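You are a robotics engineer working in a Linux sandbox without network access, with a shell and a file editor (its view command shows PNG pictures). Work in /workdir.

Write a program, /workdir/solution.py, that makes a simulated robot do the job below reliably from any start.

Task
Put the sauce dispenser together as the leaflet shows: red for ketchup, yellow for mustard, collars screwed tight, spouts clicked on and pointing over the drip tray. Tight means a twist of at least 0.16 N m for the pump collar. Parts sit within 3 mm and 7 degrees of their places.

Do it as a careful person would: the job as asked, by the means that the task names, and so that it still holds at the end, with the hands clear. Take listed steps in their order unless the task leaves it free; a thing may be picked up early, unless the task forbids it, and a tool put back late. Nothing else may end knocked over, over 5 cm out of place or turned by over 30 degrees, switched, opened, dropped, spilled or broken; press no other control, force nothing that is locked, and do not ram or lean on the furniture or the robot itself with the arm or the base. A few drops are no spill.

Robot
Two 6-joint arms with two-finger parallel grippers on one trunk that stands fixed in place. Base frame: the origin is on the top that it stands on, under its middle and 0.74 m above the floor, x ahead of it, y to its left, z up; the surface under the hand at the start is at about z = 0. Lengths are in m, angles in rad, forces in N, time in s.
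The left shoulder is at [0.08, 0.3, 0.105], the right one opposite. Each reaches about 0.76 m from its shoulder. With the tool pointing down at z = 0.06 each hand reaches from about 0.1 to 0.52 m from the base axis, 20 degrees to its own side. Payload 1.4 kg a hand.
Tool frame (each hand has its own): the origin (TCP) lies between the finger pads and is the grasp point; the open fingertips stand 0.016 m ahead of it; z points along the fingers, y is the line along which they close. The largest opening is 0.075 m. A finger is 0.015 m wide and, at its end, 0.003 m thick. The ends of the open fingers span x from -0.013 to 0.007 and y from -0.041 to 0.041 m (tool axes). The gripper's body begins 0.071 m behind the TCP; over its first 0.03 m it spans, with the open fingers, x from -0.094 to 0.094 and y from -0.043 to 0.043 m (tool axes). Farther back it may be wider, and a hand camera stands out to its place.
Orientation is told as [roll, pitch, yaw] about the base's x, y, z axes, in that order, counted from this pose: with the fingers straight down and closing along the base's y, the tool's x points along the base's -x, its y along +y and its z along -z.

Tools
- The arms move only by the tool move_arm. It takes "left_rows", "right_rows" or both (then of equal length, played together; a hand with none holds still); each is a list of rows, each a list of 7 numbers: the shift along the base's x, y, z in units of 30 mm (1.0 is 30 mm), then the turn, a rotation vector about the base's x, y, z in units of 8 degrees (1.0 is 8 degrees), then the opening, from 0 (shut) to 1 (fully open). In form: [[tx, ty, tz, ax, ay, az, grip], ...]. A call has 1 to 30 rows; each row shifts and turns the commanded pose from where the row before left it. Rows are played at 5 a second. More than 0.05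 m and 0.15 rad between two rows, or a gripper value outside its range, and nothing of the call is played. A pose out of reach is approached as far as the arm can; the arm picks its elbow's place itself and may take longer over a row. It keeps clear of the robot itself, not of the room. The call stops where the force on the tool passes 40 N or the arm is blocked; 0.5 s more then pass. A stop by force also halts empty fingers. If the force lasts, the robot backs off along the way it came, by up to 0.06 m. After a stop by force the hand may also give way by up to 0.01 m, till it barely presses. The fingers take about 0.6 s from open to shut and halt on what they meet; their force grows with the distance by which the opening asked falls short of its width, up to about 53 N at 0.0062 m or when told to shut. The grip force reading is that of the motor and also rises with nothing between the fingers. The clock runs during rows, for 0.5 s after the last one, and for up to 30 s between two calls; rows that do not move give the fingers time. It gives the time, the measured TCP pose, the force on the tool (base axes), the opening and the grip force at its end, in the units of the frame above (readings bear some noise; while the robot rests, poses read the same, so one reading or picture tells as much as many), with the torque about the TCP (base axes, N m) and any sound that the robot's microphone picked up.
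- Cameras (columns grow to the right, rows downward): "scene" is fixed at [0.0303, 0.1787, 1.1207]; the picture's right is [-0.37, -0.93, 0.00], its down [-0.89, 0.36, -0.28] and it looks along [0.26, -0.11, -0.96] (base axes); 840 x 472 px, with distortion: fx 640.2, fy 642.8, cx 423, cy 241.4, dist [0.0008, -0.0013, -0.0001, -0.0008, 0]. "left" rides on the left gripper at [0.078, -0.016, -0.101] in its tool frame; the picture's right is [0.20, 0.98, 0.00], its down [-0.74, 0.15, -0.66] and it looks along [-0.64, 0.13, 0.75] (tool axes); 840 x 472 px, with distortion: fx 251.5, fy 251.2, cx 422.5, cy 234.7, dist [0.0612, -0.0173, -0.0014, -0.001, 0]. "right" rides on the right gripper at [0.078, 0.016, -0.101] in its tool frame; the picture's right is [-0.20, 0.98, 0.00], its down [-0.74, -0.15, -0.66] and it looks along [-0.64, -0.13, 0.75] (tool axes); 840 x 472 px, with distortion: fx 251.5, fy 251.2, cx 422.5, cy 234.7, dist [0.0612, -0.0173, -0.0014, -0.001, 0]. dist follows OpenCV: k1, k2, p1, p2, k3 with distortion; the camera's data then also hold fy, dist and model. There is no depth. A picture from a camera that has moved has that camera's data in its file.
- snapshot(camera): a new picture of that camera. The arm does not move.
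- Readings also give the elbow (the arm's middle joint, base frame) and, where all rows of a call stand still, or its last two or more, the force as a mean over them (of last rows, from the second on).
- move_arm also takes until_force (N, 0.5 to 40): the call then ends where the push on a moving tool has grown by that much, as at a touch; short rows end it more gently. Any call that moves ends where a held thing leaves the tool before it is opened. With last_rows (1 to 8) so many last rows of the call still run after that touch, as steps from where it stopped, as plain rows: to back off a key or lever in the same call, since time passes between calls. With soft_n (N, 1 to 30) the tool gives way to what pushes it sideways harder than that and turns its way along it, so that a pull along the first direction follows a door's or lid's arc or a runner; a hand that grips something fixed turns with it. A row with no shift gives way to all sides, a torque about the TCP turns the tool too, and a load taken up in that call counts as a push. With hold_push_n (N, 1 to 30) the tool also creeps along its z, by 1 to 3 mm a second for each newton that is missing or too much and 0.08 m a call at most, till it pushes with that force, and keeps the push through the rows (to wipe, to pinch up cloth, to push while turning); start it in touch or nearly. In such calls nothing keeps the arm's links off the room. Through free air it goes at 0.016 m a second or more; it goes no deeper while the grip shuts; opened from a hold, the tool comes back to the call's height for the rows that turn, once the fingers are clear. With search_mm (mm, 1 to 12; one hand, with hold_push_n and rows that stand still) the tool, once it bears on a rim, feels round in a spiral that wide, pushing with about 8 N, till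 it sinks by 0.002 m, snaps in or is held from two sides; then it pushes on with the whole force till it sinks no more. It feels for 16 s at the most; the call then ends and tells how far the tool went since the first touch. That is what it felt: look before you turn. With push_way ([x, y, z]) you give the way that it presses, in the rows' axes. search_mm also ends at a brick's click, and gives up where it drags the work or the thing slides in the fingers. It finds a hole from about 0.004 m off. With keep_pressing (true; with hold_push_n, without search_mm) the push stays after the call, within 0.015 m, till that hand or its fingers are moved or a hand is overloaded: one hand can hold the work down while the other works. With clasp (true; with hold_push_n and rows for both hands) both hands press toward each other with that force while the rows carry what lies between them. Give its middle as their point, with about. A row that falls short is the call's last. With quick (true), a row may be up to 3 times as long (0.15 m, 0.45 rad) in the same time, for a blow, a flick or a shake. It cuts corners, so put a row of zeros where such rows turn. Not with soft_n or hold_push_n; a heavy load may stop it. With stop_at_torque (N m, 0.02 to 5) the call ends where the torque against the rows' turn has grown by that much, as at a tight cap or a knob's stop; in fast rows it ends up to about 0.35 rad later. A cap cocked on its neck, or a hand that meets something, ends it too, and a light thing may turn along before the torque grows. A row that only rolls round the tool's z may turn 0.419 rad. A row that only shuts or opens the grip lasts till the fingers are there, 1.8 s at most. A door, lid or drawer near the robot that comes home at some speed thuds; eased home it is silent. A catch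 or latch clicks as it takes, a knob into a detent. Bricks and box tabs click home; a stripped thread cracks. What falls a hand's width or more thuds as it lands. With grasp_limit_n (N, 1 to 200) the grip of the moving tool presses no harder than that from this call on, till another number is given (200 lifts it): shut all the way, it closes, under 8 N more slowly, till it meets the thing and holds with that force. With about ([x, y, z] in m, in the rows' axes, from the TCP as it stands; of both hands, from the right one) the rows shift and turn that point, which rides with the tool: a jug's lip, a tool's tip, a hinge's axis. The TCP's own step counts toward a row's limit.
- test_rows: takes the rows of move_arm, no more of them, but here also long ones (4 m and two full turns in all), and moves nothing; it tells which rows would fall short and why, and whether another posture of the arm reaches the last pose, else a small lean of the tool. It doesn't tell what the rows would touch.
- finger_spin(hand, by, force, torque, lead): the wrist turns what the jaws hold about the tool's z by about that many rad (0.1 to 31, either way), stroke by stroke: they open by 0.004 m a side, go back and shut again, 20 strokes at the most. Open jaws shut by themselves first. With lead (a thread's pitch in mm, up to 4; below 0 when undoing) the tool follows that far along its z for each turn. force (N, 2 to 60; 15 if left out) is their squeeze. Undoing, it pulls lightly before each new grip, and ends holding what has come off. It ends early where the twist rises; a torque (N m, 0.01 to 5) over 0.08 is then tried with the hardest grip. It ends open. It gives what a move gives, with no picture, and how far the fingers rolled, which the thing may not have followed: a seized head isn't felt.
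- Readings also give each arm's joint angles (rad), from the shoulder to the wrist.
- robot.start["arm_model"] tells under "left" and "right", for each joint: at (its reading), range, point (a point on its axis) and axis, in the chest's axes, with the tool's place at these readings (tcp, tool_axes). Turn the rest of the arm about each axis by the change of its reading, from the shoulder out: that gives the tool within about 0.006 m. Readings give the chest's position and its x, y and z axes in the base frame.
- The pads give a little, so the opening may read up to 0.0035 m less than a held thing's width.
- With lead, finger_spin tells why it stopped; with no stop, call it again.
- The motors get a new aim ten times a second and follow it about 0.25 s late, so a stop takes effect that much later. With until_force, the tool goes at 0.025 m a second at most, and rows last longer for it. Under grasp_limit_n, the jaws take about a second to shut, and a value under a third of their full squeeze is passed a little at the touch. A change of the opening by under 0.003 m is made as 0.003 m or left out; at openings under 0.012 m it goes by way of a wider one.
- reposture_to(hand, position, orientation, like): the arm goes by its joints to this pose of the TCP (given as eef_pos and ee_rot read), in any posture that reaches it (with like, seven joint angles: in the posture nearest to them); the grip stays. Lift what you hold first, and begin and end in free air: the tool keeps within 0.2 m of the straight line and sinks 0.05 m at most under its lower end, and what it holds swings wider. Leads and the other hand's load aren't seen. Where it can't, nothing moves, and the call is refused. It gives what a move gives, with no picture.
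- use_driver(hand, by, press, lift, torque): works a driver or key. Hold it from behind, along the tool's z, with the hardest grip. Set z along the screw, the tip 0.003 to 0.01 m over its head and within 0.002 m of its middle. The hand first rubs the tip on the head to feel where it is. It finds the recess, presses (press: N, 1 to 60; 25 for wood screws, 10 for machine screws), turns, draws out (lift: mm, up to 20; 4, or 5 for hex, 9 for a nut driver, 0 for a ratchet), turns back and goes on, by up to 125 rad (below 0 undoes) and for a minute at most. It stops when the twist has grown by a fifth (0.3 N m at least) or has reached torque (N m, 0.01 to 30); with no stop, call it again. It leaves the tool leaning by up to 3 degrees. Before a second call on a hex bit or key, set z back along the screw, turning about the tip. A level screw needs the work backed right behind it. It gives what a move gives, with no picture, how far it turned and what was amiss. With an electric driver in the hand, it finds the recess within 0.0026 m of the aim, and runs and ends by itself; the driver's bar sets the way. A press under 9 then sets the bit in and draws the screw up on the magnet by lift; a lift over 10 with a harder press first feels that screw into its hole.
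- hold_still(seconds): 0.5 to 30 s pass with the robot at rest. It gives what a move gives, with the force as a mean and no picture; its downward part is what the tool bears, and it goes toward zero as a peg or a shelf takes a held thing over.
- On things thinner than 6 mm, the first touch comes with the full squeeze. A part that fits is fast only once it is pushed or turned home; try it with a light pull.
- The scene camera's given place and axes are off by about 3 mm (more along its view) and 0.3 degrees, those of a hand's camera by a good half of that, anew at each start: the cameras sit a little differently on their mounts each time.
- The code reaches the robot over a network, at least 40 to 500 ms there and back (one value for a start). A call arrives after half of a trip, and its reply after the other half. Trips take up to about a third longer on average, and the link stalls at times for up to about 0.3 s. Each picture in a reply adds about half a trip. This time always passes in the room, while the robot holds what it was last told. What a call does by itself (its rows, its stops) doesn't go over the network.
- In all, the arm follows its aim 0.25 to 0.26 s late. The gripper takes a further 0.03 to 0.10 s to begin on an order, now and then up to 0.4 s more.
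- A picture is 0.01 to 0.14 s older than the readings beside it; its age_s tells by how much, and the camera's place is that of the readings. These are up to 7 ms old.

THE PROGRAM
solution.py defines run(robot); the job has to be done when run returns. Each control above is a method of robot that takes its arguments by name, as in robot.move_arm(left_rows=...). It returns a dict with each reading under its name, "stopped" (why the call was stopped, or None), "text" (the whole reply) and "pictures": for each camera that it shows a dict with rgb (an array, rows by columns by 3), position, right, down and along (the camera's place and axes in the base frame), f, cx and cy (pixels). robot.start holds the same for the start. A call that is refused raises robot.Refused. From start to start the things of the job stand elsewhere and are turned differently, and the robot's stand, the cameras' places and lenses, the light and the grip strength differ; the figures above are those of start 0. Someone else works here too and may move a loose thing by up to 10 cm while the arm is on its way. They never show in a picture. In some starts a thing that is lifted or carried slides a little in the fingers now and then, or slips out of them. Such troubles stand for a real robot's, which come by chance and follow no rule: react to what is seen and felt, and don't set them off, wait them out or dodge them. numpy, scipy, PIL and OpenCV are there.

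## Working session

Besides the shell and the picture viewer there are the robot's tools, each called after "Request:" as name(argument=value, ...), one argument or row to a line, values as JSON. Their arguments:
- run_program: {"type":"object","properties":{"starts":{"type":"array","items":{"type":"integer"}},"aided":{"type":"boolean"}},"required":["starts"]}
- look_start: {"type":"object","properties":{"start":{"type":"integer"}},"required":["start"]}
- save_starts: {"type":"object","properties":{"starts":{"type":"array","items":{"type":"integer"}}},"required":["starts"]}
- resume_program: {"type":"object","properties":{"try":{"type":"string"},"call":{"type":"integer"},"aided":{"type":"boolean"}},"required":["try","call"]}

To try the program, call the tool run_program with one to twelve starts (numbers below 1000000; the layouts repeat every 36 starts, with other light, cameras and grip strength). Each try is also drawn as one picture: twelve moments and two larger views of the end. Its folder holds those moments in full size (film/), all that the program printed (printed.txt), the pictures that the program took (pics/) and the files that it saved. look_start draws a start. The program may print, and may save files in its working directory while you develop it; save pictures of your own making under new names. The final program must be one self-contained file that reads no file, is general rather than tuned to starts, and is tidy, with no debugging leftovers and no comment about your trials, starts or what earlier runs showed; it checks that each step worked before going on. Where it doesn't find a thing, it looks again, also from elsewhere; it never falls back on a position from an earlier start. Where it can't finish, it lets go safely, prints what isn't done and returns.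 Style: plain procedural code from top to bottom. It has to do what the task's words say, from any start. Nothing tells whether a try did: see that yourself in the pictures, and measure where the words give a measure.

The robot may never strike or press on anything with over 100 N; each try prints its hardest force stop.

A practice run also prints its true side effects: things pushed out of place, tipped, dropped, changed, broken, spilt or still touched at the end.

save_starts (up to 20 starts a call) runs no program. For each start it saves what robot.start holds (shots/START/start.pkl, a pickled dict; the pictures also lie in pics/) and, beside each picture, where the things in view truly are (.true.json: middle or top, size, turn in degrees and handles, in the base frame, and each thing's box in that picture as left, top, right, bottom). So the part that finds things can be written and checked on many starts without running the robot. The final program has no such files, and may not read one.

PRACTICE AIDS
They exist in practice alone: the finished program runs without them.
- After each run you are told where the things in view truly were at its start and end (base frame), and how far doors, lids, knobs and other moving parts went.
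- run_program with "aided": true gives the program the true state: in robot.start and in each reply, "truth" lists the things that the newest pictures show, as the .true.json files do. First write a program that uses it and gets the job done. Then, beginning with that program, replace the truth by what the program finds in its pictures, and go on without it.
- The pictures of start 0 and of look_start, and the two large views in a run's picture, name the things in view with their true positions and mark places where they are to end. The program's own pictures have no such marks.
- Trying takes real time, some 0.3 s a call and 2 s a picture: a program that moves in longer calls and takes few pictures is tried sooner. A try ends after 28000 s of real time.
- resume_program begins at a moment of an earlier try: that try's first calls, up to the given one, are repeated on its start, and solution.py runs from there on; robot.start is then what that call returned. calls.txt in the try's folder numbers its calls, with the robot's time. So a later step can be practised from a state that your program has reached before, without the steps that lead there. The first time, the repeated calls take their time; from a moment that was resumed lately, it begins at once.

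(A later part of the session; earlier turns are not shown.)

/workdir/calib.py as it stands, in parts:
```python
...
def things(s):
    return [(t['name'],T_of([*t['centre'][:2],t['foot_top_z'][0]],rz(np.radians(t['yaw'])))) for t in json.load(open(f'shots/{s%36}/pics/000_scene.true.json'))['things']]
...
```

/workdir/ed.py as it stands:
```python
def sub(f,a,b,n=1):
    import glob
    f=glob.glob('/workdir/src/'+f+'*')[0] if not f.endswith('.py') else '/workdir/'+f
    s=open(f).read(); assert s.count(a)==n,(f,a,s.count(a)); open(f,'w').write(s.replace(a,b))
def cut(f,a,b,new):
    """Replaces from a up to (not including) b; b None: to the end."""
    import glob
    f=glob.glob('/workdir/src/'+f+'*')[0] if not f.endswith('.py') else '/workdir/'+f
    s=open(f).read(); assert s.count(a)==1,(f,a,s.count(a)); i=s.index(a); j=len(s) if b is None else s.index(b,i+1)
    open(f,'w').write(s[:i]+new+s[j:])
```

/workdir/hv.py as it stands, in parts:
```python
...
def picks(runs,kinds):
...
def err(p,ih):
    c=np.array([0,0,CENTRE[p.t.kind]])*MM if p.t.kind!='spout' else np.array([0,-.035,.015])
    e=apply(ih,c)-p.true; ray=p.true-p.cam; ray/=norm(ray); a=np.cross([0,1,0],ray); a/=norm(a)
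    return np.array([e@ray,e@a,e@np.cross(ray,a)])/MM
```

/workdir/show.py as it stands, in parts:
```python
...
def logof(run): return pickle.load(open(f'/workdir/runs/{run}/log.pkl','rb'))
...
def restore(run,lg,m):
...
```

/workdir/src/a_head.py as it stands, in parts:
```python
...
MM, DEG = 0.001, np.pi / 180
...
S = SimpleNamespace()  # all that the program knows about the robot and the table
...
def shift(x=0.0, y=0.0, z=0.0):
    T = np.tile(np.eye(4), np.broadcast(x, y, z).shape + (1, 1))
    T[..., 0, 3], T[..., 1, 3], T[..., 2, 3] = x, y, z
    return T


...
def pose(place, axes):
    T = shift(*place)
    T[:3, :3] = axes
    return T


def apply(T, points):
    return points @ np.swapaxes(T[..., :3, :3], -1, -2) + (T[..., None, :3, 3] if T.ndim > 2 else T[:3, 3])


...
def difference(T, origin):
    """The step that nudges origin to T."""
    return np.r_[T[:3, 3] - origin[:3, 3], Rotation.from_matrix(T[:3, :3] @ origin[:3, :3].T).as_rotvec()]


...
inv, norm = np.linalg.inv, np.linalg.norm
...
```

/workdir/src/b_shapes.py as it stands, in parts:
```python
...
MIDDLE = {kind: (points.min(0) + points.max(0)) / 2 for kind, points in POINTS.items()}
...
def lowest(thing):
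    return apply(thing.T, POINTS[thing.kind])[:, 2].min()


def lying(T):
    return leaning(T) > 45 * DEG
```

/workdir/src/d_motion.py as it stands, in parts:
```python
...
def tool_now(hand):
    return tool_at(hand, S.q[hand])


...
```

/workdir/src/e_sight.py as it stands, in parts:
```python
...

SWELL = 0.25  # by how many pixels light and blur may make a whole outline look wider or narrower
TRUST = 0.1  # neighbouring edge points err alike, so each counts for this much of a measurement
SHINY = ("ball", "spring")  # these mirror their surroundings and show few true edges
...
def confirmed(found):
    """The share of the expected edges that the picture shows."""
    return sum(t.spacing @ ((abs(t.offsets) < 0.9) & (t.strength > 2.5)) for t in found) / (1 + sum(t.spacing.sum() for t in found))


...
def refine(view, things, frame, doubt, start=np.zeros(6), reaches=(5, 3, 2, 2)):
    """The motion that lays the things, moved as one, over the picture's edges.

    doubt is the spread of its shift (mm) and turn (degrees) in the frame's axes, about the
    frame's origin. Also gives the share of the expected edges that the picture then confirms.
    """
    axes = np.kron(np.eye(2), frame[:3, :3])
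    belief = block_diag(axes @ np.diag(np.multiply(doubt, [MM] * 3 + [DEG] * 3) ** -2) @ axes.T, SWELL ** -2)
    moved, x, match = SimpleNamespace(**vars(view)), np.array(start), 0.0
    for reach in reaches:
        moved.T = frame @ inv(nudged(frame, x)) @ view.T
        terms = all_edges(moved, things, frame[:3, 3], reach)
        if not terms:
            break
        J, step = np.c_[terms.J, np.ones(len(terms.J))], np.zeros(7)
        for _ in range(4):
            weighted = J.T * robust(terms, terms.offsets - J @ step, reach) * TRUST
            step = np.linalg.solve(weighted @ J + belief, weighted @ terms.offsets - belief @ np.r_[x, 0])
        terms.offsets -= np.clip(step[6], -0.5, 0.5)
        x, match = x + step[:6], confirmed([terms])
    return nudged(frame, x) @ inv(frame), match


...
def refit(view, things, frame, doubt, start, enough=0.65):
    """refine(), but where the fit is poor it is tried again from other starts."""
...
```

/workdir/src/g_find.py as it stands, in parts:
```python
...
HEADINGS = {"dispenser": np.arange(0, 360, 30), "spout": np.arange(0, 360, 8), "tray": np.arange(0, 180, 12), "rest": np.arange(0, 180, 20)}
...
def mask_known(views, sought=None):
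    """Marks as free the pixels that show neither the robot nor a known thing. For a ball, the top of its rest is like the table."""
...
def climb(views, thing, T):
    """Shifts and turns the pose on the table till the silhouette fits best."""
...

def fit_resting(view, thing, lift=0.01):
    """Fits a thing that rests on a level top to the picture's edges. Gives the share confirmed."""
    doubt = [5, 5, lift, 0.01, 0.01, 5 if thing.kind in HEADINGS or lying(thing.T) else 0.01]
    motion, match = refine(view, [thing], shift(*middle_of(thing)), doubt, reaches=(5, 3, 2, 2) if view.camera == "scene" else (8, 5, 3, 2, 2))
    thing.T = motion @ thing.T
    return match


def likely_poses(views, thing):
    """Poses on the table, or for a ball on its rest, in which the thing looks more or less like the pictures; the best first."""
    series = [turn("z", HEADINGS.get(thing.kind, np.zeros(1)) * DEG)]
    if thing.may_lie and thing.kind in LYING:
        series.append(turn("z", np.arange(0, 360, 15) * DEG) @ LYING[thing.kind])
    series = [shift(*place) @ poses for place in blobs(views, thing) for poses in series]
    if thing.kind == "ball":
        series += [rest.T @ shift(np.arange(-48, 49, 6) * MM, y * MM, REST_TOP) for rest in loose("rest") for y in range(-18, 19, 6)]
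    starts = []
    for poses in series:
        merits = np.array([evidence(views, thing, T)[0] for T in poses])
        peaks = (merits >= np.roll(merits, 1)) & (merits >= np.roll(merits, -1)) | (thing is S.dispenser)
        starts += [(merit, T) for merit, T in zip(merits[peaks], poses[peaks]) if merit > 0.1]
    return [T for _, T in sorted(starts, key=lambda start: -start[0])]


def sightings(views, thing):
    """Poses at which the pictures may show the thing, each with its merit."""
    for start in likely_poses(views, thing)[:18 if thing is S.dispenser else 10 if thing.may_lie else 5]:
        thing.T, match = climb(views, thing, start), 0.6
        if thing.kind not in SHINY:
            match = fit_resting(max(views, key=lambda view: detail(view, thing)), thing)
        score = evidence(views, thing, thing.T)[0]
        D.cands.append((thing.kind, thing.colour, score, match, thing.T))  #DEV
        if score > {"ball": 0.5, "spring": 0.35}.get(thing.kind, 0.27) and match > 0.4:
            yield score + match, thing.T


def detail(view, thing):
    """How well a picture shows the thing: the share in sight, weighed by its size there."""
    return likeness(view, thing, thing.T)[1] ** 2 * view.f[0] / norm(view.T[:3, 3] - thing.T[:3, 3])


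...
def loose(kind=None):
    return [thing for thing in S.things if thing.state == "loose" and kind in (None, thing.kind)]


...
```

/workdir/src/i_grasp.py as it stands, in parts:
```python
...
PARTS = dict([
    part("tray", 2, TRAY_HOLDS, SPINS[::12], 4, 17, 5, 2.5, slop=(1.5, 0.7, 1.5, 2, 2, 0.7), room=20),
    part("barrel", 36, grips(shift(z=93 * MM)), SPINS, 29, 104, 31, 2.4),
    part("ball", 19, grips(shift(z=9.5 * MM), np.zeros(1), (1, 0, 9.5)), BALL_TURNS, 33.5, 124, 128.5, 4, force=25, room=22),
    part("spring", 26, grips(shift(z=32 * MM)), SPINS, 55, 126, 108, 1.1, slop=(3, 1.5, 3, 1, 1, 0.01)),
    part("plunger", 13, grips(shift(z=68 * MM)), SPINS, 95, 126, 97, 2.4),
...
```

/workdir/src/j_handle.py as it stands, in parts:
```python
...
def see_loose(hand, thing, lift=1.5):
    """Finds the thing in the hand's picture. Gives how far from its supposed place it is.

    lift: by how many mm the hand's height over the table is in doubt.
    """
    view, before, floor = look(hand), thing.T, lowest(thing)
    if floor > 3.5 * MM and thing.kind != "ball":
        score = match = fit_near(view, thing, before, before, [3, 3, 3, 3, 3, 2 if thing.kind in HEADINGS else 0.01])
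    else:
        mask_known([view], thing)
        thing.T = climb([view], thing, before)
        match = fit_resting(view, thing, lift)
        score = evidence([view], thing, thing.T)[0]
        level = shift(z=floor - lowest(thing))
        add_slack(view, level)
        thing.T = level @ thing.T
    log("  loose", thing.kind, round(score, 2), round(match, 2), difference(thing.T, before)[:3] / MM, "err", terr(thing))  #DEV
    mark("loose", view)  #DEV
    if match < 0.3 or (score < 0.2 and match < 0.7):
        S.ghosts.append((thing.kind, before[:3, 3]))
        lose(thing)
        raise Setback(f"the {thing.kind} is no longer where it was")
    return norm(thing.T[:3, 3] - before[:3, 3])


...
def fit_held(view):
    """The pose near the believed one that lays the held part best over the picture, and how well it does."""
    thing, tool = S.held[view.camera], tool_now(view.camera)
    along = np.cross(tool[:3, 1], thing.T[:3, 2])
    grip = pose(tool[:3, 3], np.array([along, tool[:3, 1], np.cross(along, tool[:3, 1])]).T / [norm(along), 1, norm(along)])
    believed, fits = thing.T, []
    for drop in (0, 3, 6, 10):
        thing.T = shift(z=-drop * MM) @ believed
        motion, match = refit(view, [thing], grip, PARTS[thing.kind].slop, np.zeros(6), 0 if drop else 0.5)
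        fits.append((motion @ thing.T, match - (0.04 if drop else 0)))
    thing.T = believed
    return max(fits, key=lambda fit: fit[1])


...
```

View /workdir/v/a.png

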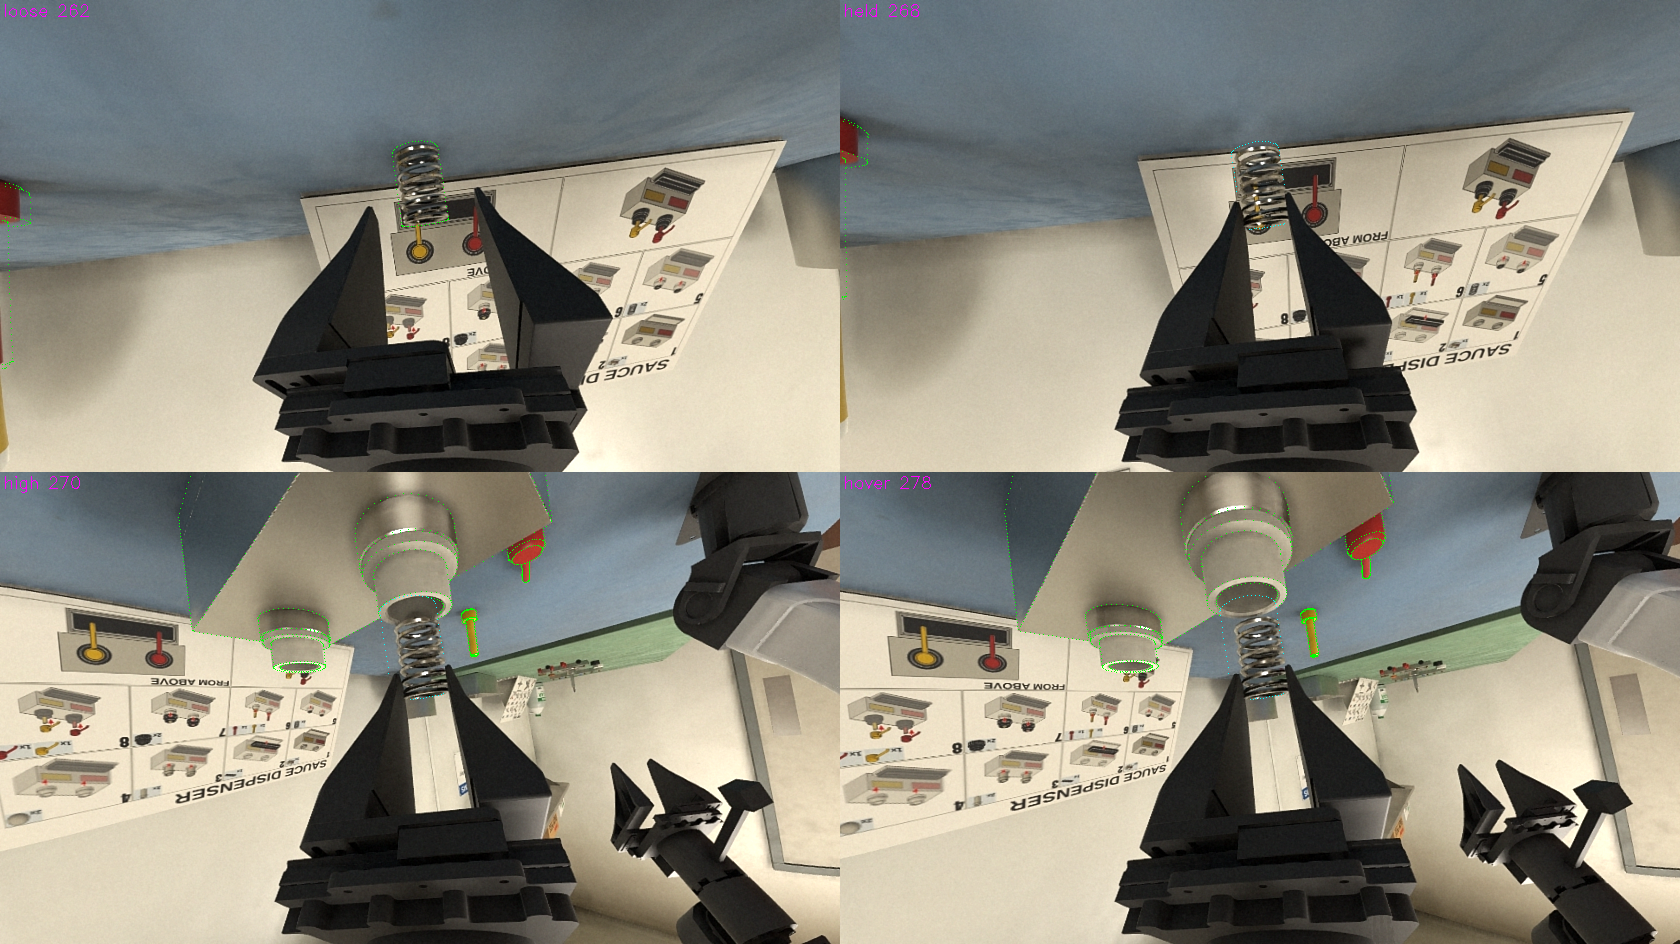

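```bash
cd /workdir && grep -h "lifted" runs/022_*/dbg.txt runs/021_*/dbg.txt | sed -E 's/ +/ /g; s/\[ /[/g' | awk '{gsub(/[\[\]]/,""); if (($10>3||$10<-3) && $4>3) print}' | cut -c1-120; grep -h "slid?" runs/022_*/dbg.txt | sed -E 's/ +/ /g; s/\[ /[/g' | awk '{gsub(/[\[\]]/,""); if ($8>2.5||$8<-2.5) print}' | head -20
cat > t.py <<'E'
from ed import *
sub('e','''SWELL = 0.25  # by how many pixels light and blur may make a whole outline look wider or narrower
''','''SWELL = {"spring": 1.0}  # by how many pixels a whole outline may look wider or narrower; a quarter for the rest
''')
sub('e','''    belief = block_diag(axes @ np.diag(np.multiply(doubt, [MM] * 3 + [DEG] * 3) ** -2) @ axes.T, SWELL ** -2)
''','''    swell = SWELL.get(things[0].kind, 0.25)
    belief = block_diag(axes @ np.diag(np.multiply(doubt, [MM] * 3 + [DEG] * 3) ** -2) @ axes.T, swell ** -2)
''')
sub('e','np.clip(step[6], -0.5, 0.5)','np.clip(step[6], -2 * swell, 2 * swell)')
cut('g','def fit_resting','def likely_poses','''def fit_resting(view, thing, expected, lift=0.01):
    """Fits a thing that rests on a level top to the picture's edges, drawn toward the expected pose. Gives the share confirmed."""
    doubt = [3.5, 3.5, lift, 0.01, 0.01, 5 if thing.kind in HEADINGS or lying(thing.T) else 0.01]
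    frame = shift(*apply(expected, MIDDLE[thing.kind]))
    start, thing.T = difference(thing.T @ inv(expected) @ frame, frame), expected
    motion, match = refine(view, [thing], frame, doubt, start, (5, 3, 2, 2) if view.camera == "scene" else (8, 5, 3, 2, 2))
    thing.T = motion @ expected
    return match


''')
sub('g','key=lambda view: detail(view, thing)), thing)','key=lambda view: detail(view, thing)), thing, thing.T)')
sub('j','fit_resting(view, thing, lift)','fit_resting(view, thing, before, lift)')
sub('j','''    for drop in (0, 3, 6, 10):
        thing.T = shift(z=-drop * MM) @ believed
        motion, match = refit(view, [thing], grip, PARTS[thing.kind].slop, np.zeros(6), 0 if drop else 0.5)
        fits.append((motion @ thing.T, match - (0.04 if drop else 0)))''','''    for drop in (0,) if thing.kind == "tray" else (0, 3, 6, 10):
        thing.T = shift(z=-drop * MM) @ believed
        motion, match = refit(view, [thing], grip, PARTS[thing.kind].slop, np.zeros(6), 0 if drop or thing.kind in SHINY else 0.5)
        fits.append((motion @ thing.T, match - bool(drop) * (0.15 if thing.kind in SHINY else 0.04)))''')
sub('i','slop=(3, 1.5, 3, 1, 1, 0.01)','slop=(2, 1, 2, 1, 1, 0.01)')
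E
python3 t.py
cat > t4.py <<'E'
"""Replays the two looks before a pick and the look after it, and compares the in-hand place with the truth."""
from hv import *
kinds=sys.argv[1].split(','); runs=sorted(os.path.basename(d) for d in glob.glob('runs/02[1-9]_*'))
P=picks(runs,kinds); R=[]
for p in P:
    lg=logof(p.run); hand=p.hand; kind=p.t.kind
    pt=[x for x in lg['points'] if x[0]<p.loose.m0['n']][-1]
    cands=[t for t in pt[2]['things'] if t.kind==kind and norm(t.T[:2,3]-p.loose.t.T[:2,3])<.025]
    if not cands or p.loose.m0['tag']!='loose': continue
    T=cands[0].T; slack=np.eye(4); ms=[]
    for m in (p.loose.m0,p.loose.m):
        v=restore(p.run,lg,m); t=min((t for t in S.things if t.kind==kind),key=lambda t:norm(t.T[:2,3]-T[:2,3]))
        v.T=slack@inv(m['extra']['slack'][hand])@v.T; t=copy.copy(t0:=t); S.things=[t if x is t0 else x for x in S.things]; t.T=T
        mask_known([v],t); t.T=climb([v],t,T); ms.append(fit_resting(v,t,T,1.5)); lev=shift(z=-lowest(t)); slack=lev@slack; T=lev@t.T
    tool=slack@inv(p.loose.slack)@p.loose.tool
    nom=inv(tool)@T; c=np.array([0,0,{'barrel':.091,'spring':.032,'plunger':.068,'collar':.034,'spout':.014,'ball':.0095}[kind]]); nom=shift(y=-apply(nom,c)[1])@nom
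    e1=err(p,nom); e2=e1; ma=0
    if kind!='ball':
        v=restore(p.run,lg,p.m); t=[t for t in S.things if t.state=='held'][0]; S.held[hand]=t; tool=tool_now(hand); t.T=tool@nom
        T2,ma=fit_held(v); e2=err(p,inv(tool)@T2)
    R.append([norm(x) for x in (err(p,p.nom),e1,e2,err(p,p.used))])
    if len(sys.argv)>2: print(p.run,p.n,round(p.tilt),'old',err(p,p.nom).round(1),'new',e1.round(1),np.round(ms,2),'held',e2.round(1),round(ma,2))
R=np.array(R); print(kinds,len(R),'old nom, new nom, new held, old used: mean',R.mean(0).round(1),'max',R.max(0).round(1))
E
python3 t4.py spring v; python3 t4.py barrel,plunger,collar
```

```text
268 405s lifted 24.9 held 0.37 0.70 -8.105 -1.858 16.685 -0.13 0.738 -0.01  err -20.4 -2.6 17.2
226 307s lifted 24.5 held 0.54 0.56 0.8 -0.107 -3.41 0.285 -1.308 0.006 err 1.7 3.7 -3.9
270 410s slid? 0.4 0.63 -5.385 -9.637 -15.562 -0.032 -0.107 -0.001
119 186s slid? 0.47 0.69 0.001 0.423 -5.897 0.654 -0.136 0.232
282 360s slid? 0.65 0.69 2.915 1.323 -3.259 0.18 -0.2 0.002
282 360s slid? 0.69 0.75 -1.89 -0.889 2.501 -0.1 0.098 -0.001
66 140s slid? 0.59 0.69 -0.594 -0.182 -3.107 -0.321 1.771 -0.329
021_start10 206 24 old [ 2.2 -1.4 -1.9] new [ 1.3 -1.  -1.8] [0.73 0.81] held [ 1.  -0.6 -0.5] 0.63
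021_start10 479 45 old [-1.7 -1.3  0.7] new [ 0.1 -0.5  0.9] [0.78 0.58] held [-0.2 -0.2  0.3] 0.63
021_start21 186 24 old [ 3.7 -0.8 -1.4] new [ 1.  -0.5 -1.1] [0.75 0.69] held [ 0.8 -1.1 -0.3] 0.68
021_start21 920 24 old [ 2.4 -0.7  0.4] new [ 1.  -0.6  0.5] [0.79 0.67] held [ 2.9 -0.6  0.6] 0.75
021_start8 226 25 old [ 0.2 -0.5 -0.4] new [-1.1  0.1 -0.2] [0.78 0.75] held [-1.2 -0.3 -0.9] 0.67
022_start1 244 12 old [-0.6 -0.7  0.2] new [ 0.5 -0.8  0.1] [0.81 0.9 ] held [ 0.3 -1.1  0.2] 0.77
022_start10 233 25 old [-0.7 -0.5 -1.1] new [ 0.5 -0.7 -1.3] [0.79 0.76] held [ 0.3 -0.2 -0.1] 0.6
022_start10 268 45 old [-7.9 -0.3 -0.1] new [-2.   0.5  0.5] [0.7  0.55] held [-2.3  0.7  0.4] 0.48
022_start21 234 24 old [ 0.6  0.3 -1.9] new [ 1.5  0.2 -2. ] [0.79 0.64] held [ 0.9 -0.2 -0.9] 0.81
022_start21 266 24 old [ 0.9 -0.2 -1.2] new [ 0.8 -0.2 -1.2] [0.78 0.77] held [ 2.6 -0.1 -0.7] 0.62
022_start6 245 23 old [ 0.2 -0.7  0.9] new [ 1.1 -0.8  1. ] [0.7  0.79] held [ 0.9 -0.8 -0.2] 0.7
022_start6 286 35 old [-4.   0.6 -0.3] new [-1.8  0.4 -0.6] [0.65 0.61] held [-1.3  0.  -0.2] 0.56
022_start8 282 24 old [-3.8 -1.6  1.5] new [-3.1 -1.6  1.4] [0.79 0.81] held [-2.6 -1.5  1.2] 0.62
022_start8 351 24 old [-0.5 -0.4  0.3] new [-0.6 -0.4  0.3] [0.63 0.6 ] held [-0.6 -0.7 -0.4] 0.67
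022_start9 238 24 old [ 0.5 -0.2  2.1] new [ 1.2 -0.2  2. ] [0.86 0.75] held [ 1.5 -0.2  1.2] 0.75
022_start9 279 24 old [-1.1  0.8  0.5] new [-0.8  0.8  0.4] [0.8 0.7] held [-0.8  0.5 -0. ] 0.72
['spring'] 16 old nom, new nom, new held, old used: mean [2.5 1.7 1.6 3.6] max [ 7.9  3.7  3.2 27.8]
['barrel', 'plunger', 'collar'] 57 old nom, new nom, new held, old used: mean [1.6 1.6 1.3 1.4] max [4.3 3.6 3.1 4.1]
```

```bash
cd /workdir && ls && wc -l src/* && cat src/a_head.py src/b_shapes.py src/c_arm.py
```

```text
an.py
ba.py
ba2.py
ba3.py
build.py
cal1.pkl
cal2.pkl
cal3.pkl
cal4.pkl
calib.py
cl.py
cm.py
cp.py
crop.py
dev.py
ed.py
errm.py
exp.py
exp1.py
exp_old.py
hv.py
hx.py
hx2.py
jl.py
lg.py
lv.sh
maps.py
mont.py
off.py
old
picks.pkl
pics
pl.py
rel.py
runs
shots
show.py
solution.py
src
st.sh
start0
sv.py
t.py
t1.py
t2.py
t3.py
t4.py
tr.py
v
why.py
   74 src/a_head.py
  167 src/b_shapes.py
  111 src/c_arm.py
  163 src/d_motion.py
  246 src/e_sight.py
  107 src/f_plan.py
  234 src/g_find.py
  118 src/h_calib.py
  133 src/i_grasp.py
  544 src/j_handle.py
  158 src/k_job.py
 2055 total
"""Assembles the sauce dispenser in the leaflet's order.

Poses are 4x4 matrices in a frame whose z = 0 is the table top. The scene camera maps
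the table, the hand cameras calibrate the arms on that map, and every part is then
picked, lined up over its place by sight, fitted and checked.
"""
from itertools import combinations
from types import SimpleNamespace

import cv2
import numpy as np
from scipy import ndimage
from scipy.linalg import block_diag
from scipy.spatial.transform import Rotation

MM, DEG = 0.001, np.pi / 180
SIDE, OTHER = {"left": 1.0, "right": -1.0}, {"left": "right", "right": "left"}
S = SimpleNamespace()  # all that the program knows about the robot and the table


# ---------------------------------------------------------------- geometry

def shift(x=0.0, y=0.0, z=0.0):
    T = np.tile(np.eye(4), np.broadcast(x, y, z).shape + (1, 1))
    T[..., 0, 3], T[..., 1, 3], T[..., 2, 3] = x, y, z
    return T


def turn(axis, angle):
    i, j = {"x": (1, 2), "y": (2, 0), "z": (0, 1)}[axis]
    T = np.tile(np.eye(4), np.shape(angle) + (1, 1))
    T[..., i, i] = T[..., j, j] = np.cos(angle)
    T[..., j, i], T[..., i, j] = np.sin(angle), -np.sin(angle)
    return T


def pose(place, axes):
    T = shift(*place)
    T[:3, :3] = axes
    return T


def apply(T, points):
    return points @ np.swapaxes(T[..., :3, :3], -1, -2) + (T[..., None, :3, 3] if T.ndim > 2 else T[:3, 3])


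def nudged(T, step):
    """T shifted by step[:3] and turned about its own origin by step[3:], in the outer axes."""
    return pose(T[:3, 3] + step[:3], cv2.Rodrigues(np.array(step[3:], float))[0] @ T[:3, :3])


def difference(T, origin):
    """The step that nudges origin to T."""
    return np.r_[T[:3, 3] - origin[:3, 3], Rotation.from_matrix(T[:3, :3] @ origin[:3, :3].T).as_rotvec()]


def axes_along(direction):
    z = direction / norm(direction)
    x = np.cross([0, 1, 0] if abs(z[1]) < 0.9 else [1, 0, 0], z)
    x /= norm(x)
    return np.array([x, np.cross(z, x), z]).T


def heading(T):
    return np.arctan2(T[1, 0], T[0, 0])


def leaning(T):
    return np.arccos(np.clip(T[2, 2], -1, 1))


inv, norm = np.linalg.inv, np.linalg.norm
DOWN = turn("y", np.pi)


# ---------------------------------------------------------------- the parts' shapes (mm)

def solid(form, T, size):
    return SimpleNamespace(form=form, T=T, back=inv(T), size=np.array(size, float) * MM)


def cylinder(radius, z0, z1, x=0, y=0, top=None):
    return solid("cylinder", shift(x * MM, y * MM, z0 * MM), [radius, top or radius, z1 - z0])


def tube(radius, a, b):
    along = np.subtract(b, a)
    return solid("cylinder", pose(np.multiply(a, MM), axes_along(along)), [radius, radius, norm(along)])


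def box(low, high):
    return solid("box", shift(*np.add(low, high) / 2 * MM), np.subtract(high, low) / 2)


def ring(radius, z, x=0, y=0):
    return solid("ring", shift(x * MM, y * MM, z * MM), [radius])


def rim(x, y, z):
    return solid("rim", shift(z=z * MM), [x, y, 0])


SHAPES = {
    "dispenser": [box([-115, -18.4, 0], [115, 81.6, 90]), box([-99, -81.3, 0], [99, -18.4, 9])]
    + [s for x in (-60, 60) for s in (cylinder(24, 90, 104, x, 31.6), ring(18.4, 104, x, 31.6))],
    "tray": [box([-93.6, -23.6, 2.5], [93.6, 23.6, 22]), rim(92, 22, 22)],
    "barrel": [cylinder(18, 2.3, 75), cylinder(23, 75, 79), cylinder(18, 79, 97), ring(13.9, 97),
               cylinder(15.8, 0, 2.3, top=18)],
    "ball": [solid("sphere", shift(z=9.5 * MM), [9.5])],
    "spring": [cylinder(12.7, 0.3, 39.7)],
    "plunger": [cylinder(10.8, 0, 2.3, top=13), cylinder(13, 2.3, 16), cylinder(6.8, 16, 78), cylinder(6.8, 78, 80, top=5)],
    "collar": [cylinder(29, 0, 18.7), cylinder(29, 18.7, 23, top=23.7), cylinder(23.7, 23, 40), ring(7.4, 40)],
    "spout": [cylinder(17, 0, 26), cylinder(17, 26, 30, top=14), tube(4.2, [0, 0, 19.5], [0, -73, 19.5]),
              tube(4.2, [0, -73, 19.5], [0, -81, 9.3])],
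    "rest": [box([-50, -20, 0], [50, 20, 14])],
}
LABELS = {"red": box([-105, -18.7, 50], [-15, -18.4, 75]), "yellow": box([15, -18.7, 50], [105, -18.4, 75])}
SHAPES["dispenser"] += LABELS.values()
PLACES = {"front": shift(0, -51.5 * MM), "red": shift(-60 * MM, 31.6 * MM), "yellow": shift(60 * MM, 31.6 * MM)}

ANGLES = (np.arange(48) + 0.5) * 2 * np.pi / 48
CIRCLE = np.c_[np.cos(ANGLES), np.sin(ANGLES), 0 * ANGLES]
CORNERS = np.array([[x, y, z] for x in (-1, 1) for y in (-1, 1) for z in (-1, 1)], float)
BOX_EDGES = [(a, b) for a in CORNERS for b in CORNERS if (b >= a).all() and (b - a).sum() == 2]
RIM_EDGES = [(a, b) for a, b in BOX_EDGES if b[2] < 0]


def corners(s):
    """Points whose convex hull is the solid."""
    if s.form == "box":
        return apply(s.T, np.vstack([np.linspace(a, b, 9) for a, b in BOX_EDGES]) * s.size)
    if s.form == "sphere":
        return apply(s.T, np.vstack([CIRCLE[::3] * np.cos(a) + [0, 0, np.sin(a)] for a in np.arange(-3, 4) / 2]) * s.size)
    return apply(s.T, np.vstack([CIRCLE[::2] * s.size[0], CIRCLE[::2] * s.size[1] + [0, 0, s.size[2]]]))


SOLIDS = {kind: [s for s in shape if s.form not in ("ring", "rim")] for kind, shape in SHAPES.items()}  # the others are mere edges
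HULLS = {kind: [corners(s) for s in solids] for kind, solids in SOLIDS.items()}
POINTS = {kind: np.vstack(hulls) for kind, hulls in HULLS.items()}
MIDDLE = {kind: (points.min(0) + points.max(0)) / 2 for kind, points in POINTS.items()}
RADIUS = {kind: norm(points - MIDDLE[kind], axis=1).max() for kind, points in POINTS.items()}


def on_its_side(kind, slope):
    T = turn("y", (90 - slope) * DEG) @ shift(*-MIDDLE[kind])
    return shift(z=-apply(T, POINTS[kind])[:, 2].min()) @ T


LYING = {kind: on_its_side(kind, slope) for kind, slope in (("barrel", 3.9), ("plunger", -5.7), ("spring", 0), ("collar", 0))}


def distance_to(kind, points):
    """Signed distance of points (in the part's frame) from the part."""
    nearest = np.full(points.shape[:-1], np.inf)
    for s in SOLIDS[kind]:
        p = apply(s.back, points)
        if s.form == "box":
            d = abs(p) - s.size
        elif s.form == "sphere":
            d = norm(p, axis=-1, keepdims=True) - s.size
        else:
            d = np.stack([norm(p[..., :2], axis=-1) - s.size[:2].max(), abs(p[..., 2] - s.size[2] / 2) - s.size[2] / 2], -1)
        nearest = np.minimum(nearest, norm(np.maximum(d, 0), axis=-1) + np.minimum(d.max(-1), 0))
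    return nearest


def hides(kind, points, eye):
    """Which points the part hides from the eye (all in the part's frame)."""
    hidden = np.zeros(len(points), bool)
    for s in SOLIDS[kind]:
        p = apply(s.back, points)
        ray = apply(s.back, eye) - p + 1e-12
        enter, leave = np.zeros(len(p)), np.ones(len(p))
        slabs = []
        if s.form == "box":
            slabs = [(k, 2e-5 - s.size[k], s.size[k] - 2e-5) for k in range(3)]
        else:
            n = 3 if s.form == "sphere" else 2
            a, b = (ray[:, :n] ** 2).sum(1), (p[:, :n] * ray[:, :n]).sum(1)
            root = np.sqrt(np.maximum(b * b - a * ((p[:, :n] ** 2).sum(1) - (s.size[:2].min() - 2e-4) ** 2), 0))
            enter, leave = np.maximum(enter, (-b - root) / a), np.minimum(leave, (root - b) / a)
            if n == 2:
                slabs = [(2, 2e-5, s.size[2] - 2e-5)]
        for k, low, high in slabs:
            t0, t1 = (low - p[:, k]) / ray[:, k], (high - p[:, k]) / ray[:, k]
            enter, leave = np.maximum(enter, np.minimum(t0, t1)), np.minimum(leave, np.maximum(t0, t1))
        hidden |= leave > enter + 1e-6
    return hidden


def mirrored_horizon(eye):
    """On a mirror ball of radius 1: the border of the part that doesn't show the table."""
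    normals = eye / norm(eye) + CIRCLE
    return normals / norm(normals, axis=1, keepdims=True)


def outline(kind, eye):
    """The part's edges and silhouette as seen from the eye: points, and steps to their neighbours."""
    points, steps = [], []
    for s in SHAPES[kind]:
        e = apply(s.back, eye)
        rings, lines = [], []
        if s.form == "ring":
            rings = [CIRCLE * s.size]
        elif s.form == "sphere":
            rings = [mirrored_horizon(e) * s.size]
        elif s.form in ("box", "rim"):
            lines = np.array(BOX_EDGES if s.form == "box" else RIM_EDGES) * s.size
        else:
            rings = [CIRCLE * s.size[0], CIRCLE * s.size[1] + [0, 0, s.size[2]]]
            for side in (-1, 1):
                a = np.arctan2(e[1], e[0]) + side * np.arccos(min(1, s.size[0] / (norm(e[:2]) + 1e-9)))
                out = np.array([np.cos(a), np.sin(a), 0])
                lines.append((out * s.size[0], out * s.size[1] + [0, 0, s.size[2]]))
        for r in rings:
            points.append(apply(s.T, r))
            steps.append((np.roll(r, -1, 0) - np.roll(r, 1, 0)) / 2 @ s.T[:3, :3].T)
        for a, b in lines:
            n = min(int(norm(b - a) / (2.5 * MM)), 40)
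            if n:
                points.append(apply(s.T, a + (b - a) * (np.arange(n)[:, None] + 0.5) / n))
                steps.append(np.tile(s.T[:3, :3] @ (b - a) / n, (n, 1)))
    return np.vstack(points), np.vstack(steps)


def new_thing(kind, colour):
    """state is loose, held or fitted; a fitted part has a place, and a seat in the dispenser's frame."""
    return SimpleNamespace(kind=kind, colour=colour, T=np.eye(4), state="loose", place=None, may_lie=False)


def middle_of(thing):
    return apply(thing.T, MIDDLE[thing.kind])


def lowest(thing):
    return apply(thing.T, POINTS[thing.kind])[:, 2].min()


def lying(T):
    return leaning(T) > 45 * DEG


# ---------------------------------------------------------------- the arms

# Joints: base, shoulder, elbow, wrist pitch, wrist yaw, roll.
SHOULDER, UPPER_ARM, FOREARM, FOREARM_BEND, WRIST = shift(0.02, 0, 0.1053), 0.264, 0.2522, 0.2405, 0.0742
TCP_ON_WRIST = shift(0.0445, 0, 0.166)
JOINT_LOW = np.array([-2.58, -1.535, 0.3, -1.535, -1.535, -2.059])
JOINT_HIGH = np.array([2.58, 2.059, 3.05, 1.535, 1.535, 2.059])
FRICTION = np.array([6.5, 22, 17, 22, 15, 11]) * 1e-3  # how far a moving joint trails its command
DROOP = np.array([0, -4, 1, -1, 0, 0]) * 1e-3  # where the command lies when friction bears nothing
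KICK = np.array([14, 40, 31, 39, 30, 24]) * 1e-3  # the short pulse that just frees a joint
JUMP = np.array([3, 3.5, 4, 2.5, 2, 2.5]) * 1e-3  # how unevenly it then moves
STIFFNESS = np.array([80, 80, 80, 10, 10, 10.0])
SAG = np.array([0.4, 0.4, 0.7]) * DEG
FULL_OPENING = 0.075
# Calibration of an arm: joint offsets, shift of its base, shift and turn of its camera.
ARM_DOUBT = np.r_[np.array([0.5, 0.5, 0.5, 3, 3, 3]) * DEG, [15 * MM] * 3, [1.5 * MM] * 3, [0.2 * DEG] * 3]


def base_of(hand):
    return np.array([0.06, 0.3 * SIDE[hand], 0.0])


def links(hand, q):
    """Frames at the shoulder, the elbow, the wrist's pitch joint, its middle, and the tool."""
    shoulder = shift(*base_of(hand)) @ turn("z", q[..., 0]) @ SHOULDER @ turn("y", q[..., 1])
    elbow = shoulder @ shift(z=UPPER_ARM) @ turn("y", q[..., 2] - FOREARM_BEND)
    pitch = elbow @ shift(z=FOREARM) @ turn("y", q[..., 3] + FOREARM_BEND)
    wrist = pitch @ shift(z=WRIST)
    return shoulder, elbow, pitch, wrist, wrist @ turn("x", -q[..., 4]) @ turn("z", -q[..., 5]) @ TCP_ON_WRIST


def solve_joints(hand, T):
    """Inverse of links(). For a pose out of reach, the elbow comes out beyond its range."""
    w = (T @ inv(TCP_ON_WRIST))[..., :3, 3] - base_of(hand)
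    swing = np.arctan2(w[..., 1], w[..., 0])
    local = turn("z", -swing) @ T
    pitch = np.arctan2(local[..., 0, 2], local[..., 2, 2]) % (2 * np.pi)
    x = np.hypot(w[..., 0], w[..., 1]) - SHOULDER[0, 3] - WRIST * np.sin(pitch)
    z = w[..., 2] - SHOULDER[2, 3] - WRIST * np.cos(pitch)
    cosine = (x * x + z * z - UPPER_ARM ** 2 - FOREARM ** 2) / (2 * UPPER_ARM * FOREARM)
    bend = np.arccos(np.clip(cosine, -1, 1))
    lift = np.arctan2(x, z) - np.arctan2(FOREARM * np.sin(bend), UPPER_ARM + FOREARM * np.cos(bend))
    return np.stack([swing, lift, bend + FOREARM_BEND, pitch - lift - bend - FOREARM_BEND,
                     np.arcsin(np.clip(local[..., 1, 2], -1, 1)), -np.arctan2(local[..., 1, 0], local[..., 1, 1])], -1)


def joint_room(q):
    return np.minimum(q - JOINT_LOW, JOINT_HIGH - q).min(-1)


def joint_error(q, calibration):
    """True joint angles less the read ones."""
    lever = np.sin(np.cumsum(q[..., 1:4], -1) - [0, FOREARM_BEND, 0])
    error = np.zeros(q.shape) + calibration[:6]
    error[..., 1:4] += SAG * lever @ np.array([[0.6, 0, 0], [0.4, 1, 0], [0, 0, 1]])
    return error


def true_links(hand, q, calibration=None):
    calibration = S.calibration[hand] if calibration is None else calibration
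    base = S.slack[hand] @ shift(*calibration[6:9])
    return [base @ T for T in links(hand, q + joint_error(q, calibration))]


def tool_at(hand, q):
    return true_links(hand, q)[-1]


def joints_for(hand, T):
    """The joint readings at which the tool truly stands at T."""
    calibration = S.calibration[hand]
    q = solve_joints(hand, shift(*-calibration[6:9]) @ inv(S.slack[hand]) @ T)
    return q - joint_error(q - joint_error(q, calibration), calibration)


def camera_at(hand, q, calibration):
    return true_links(hand, q, calibration)[-1] @ nudged(S.mount[hand], calibration[9:])


def jacobian(hand, point):
    """How a point that rides on the tool shifts and turns with each joint."""
    frames = tool_at(hand, S.q[hand] + np.vstack([np.zeros(6), np.eye(6) * 1e-5])) @ shift(*point)
    return np.array([difference(T, frames[0]) for T in frames[1:]]).T / 1e-5


# Balls (x, y, z, radius in mm) that fill the robot. A finger's y counts from its pad.
FINGER_BALLS = np.array([[2, 1, 12, 4], [2, 1, 3, 5], [-7, 1, 2, 5], [1, 2, -12, 7], [-14, 2, -12, 7],
                         [-2, 5, -28, 10], [-20, 5, -28, 10], [-5, 10, -45, 13], [-28, 10, -45, 13],
                         [-7, 12, -60, 14], [-30, 12, -60, 14], [-55, 12, -62, 14]]) * MM
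BODY_BALLS = np.array([[x, y, -80, 18] for x in (-10, -44, -78) for y in (-28, 0, 28)]
                      + [[-44.5, 0, z, 34] for z in (-112, -140, -170)]
                      + [[84, -17, -107, 17], [52, -12, -114, 11], [25, -8, -120, 11], [0, -4, -125, 11]]) * MM
LINK_BALLS = [np.array(balls) * MM for balls in (
    [[0, 0, -50, 48], [0, 0, 0, 50], [0, 0, 60, 42], [0, 0, 115, 38], [0, 0, 170, 42], [0, 0, 220, 52]],
    [[0, 0, 0, 54], [-40, 0, 40, 45], [-45, 0, 90, 38], [-32, 0, 140, 36], [-18, 0, 190, 38]],
    [[0, 0, 0, 46]], [[-55, 0, -5, 42]])]
ARM_BALL_COUNT = sum(len(balls) for balls in LINK_BALLS)
TRUNK_BALLS = np.array([[0, 0, 15, 52]] + [[min(0, (100 - z) * 0.325), 0, z, 42 if z < 120 else 30] for z in range(60, 900, 30)]) * MM


def hand_balls(hand, opening):
    finger = FINGER_BALLS + [0, opening / 2, 0, 0]
    return np.vstack([finger, finger * [1, -1, 1, 1], BODY_BALLS * [1, SIDE[hand], 1, 1]])


def arm_balls(hand, q, on_tool):
    groups = LINK_BALLS + [on_tool]
    centres = [apply(T, balls[:, :3]) for T, balls in zip(true_links(hand, q), groups)]
    return np.concatenate(centres, -2), np.concatenate([balls[:, 3] for balls in groups])
```

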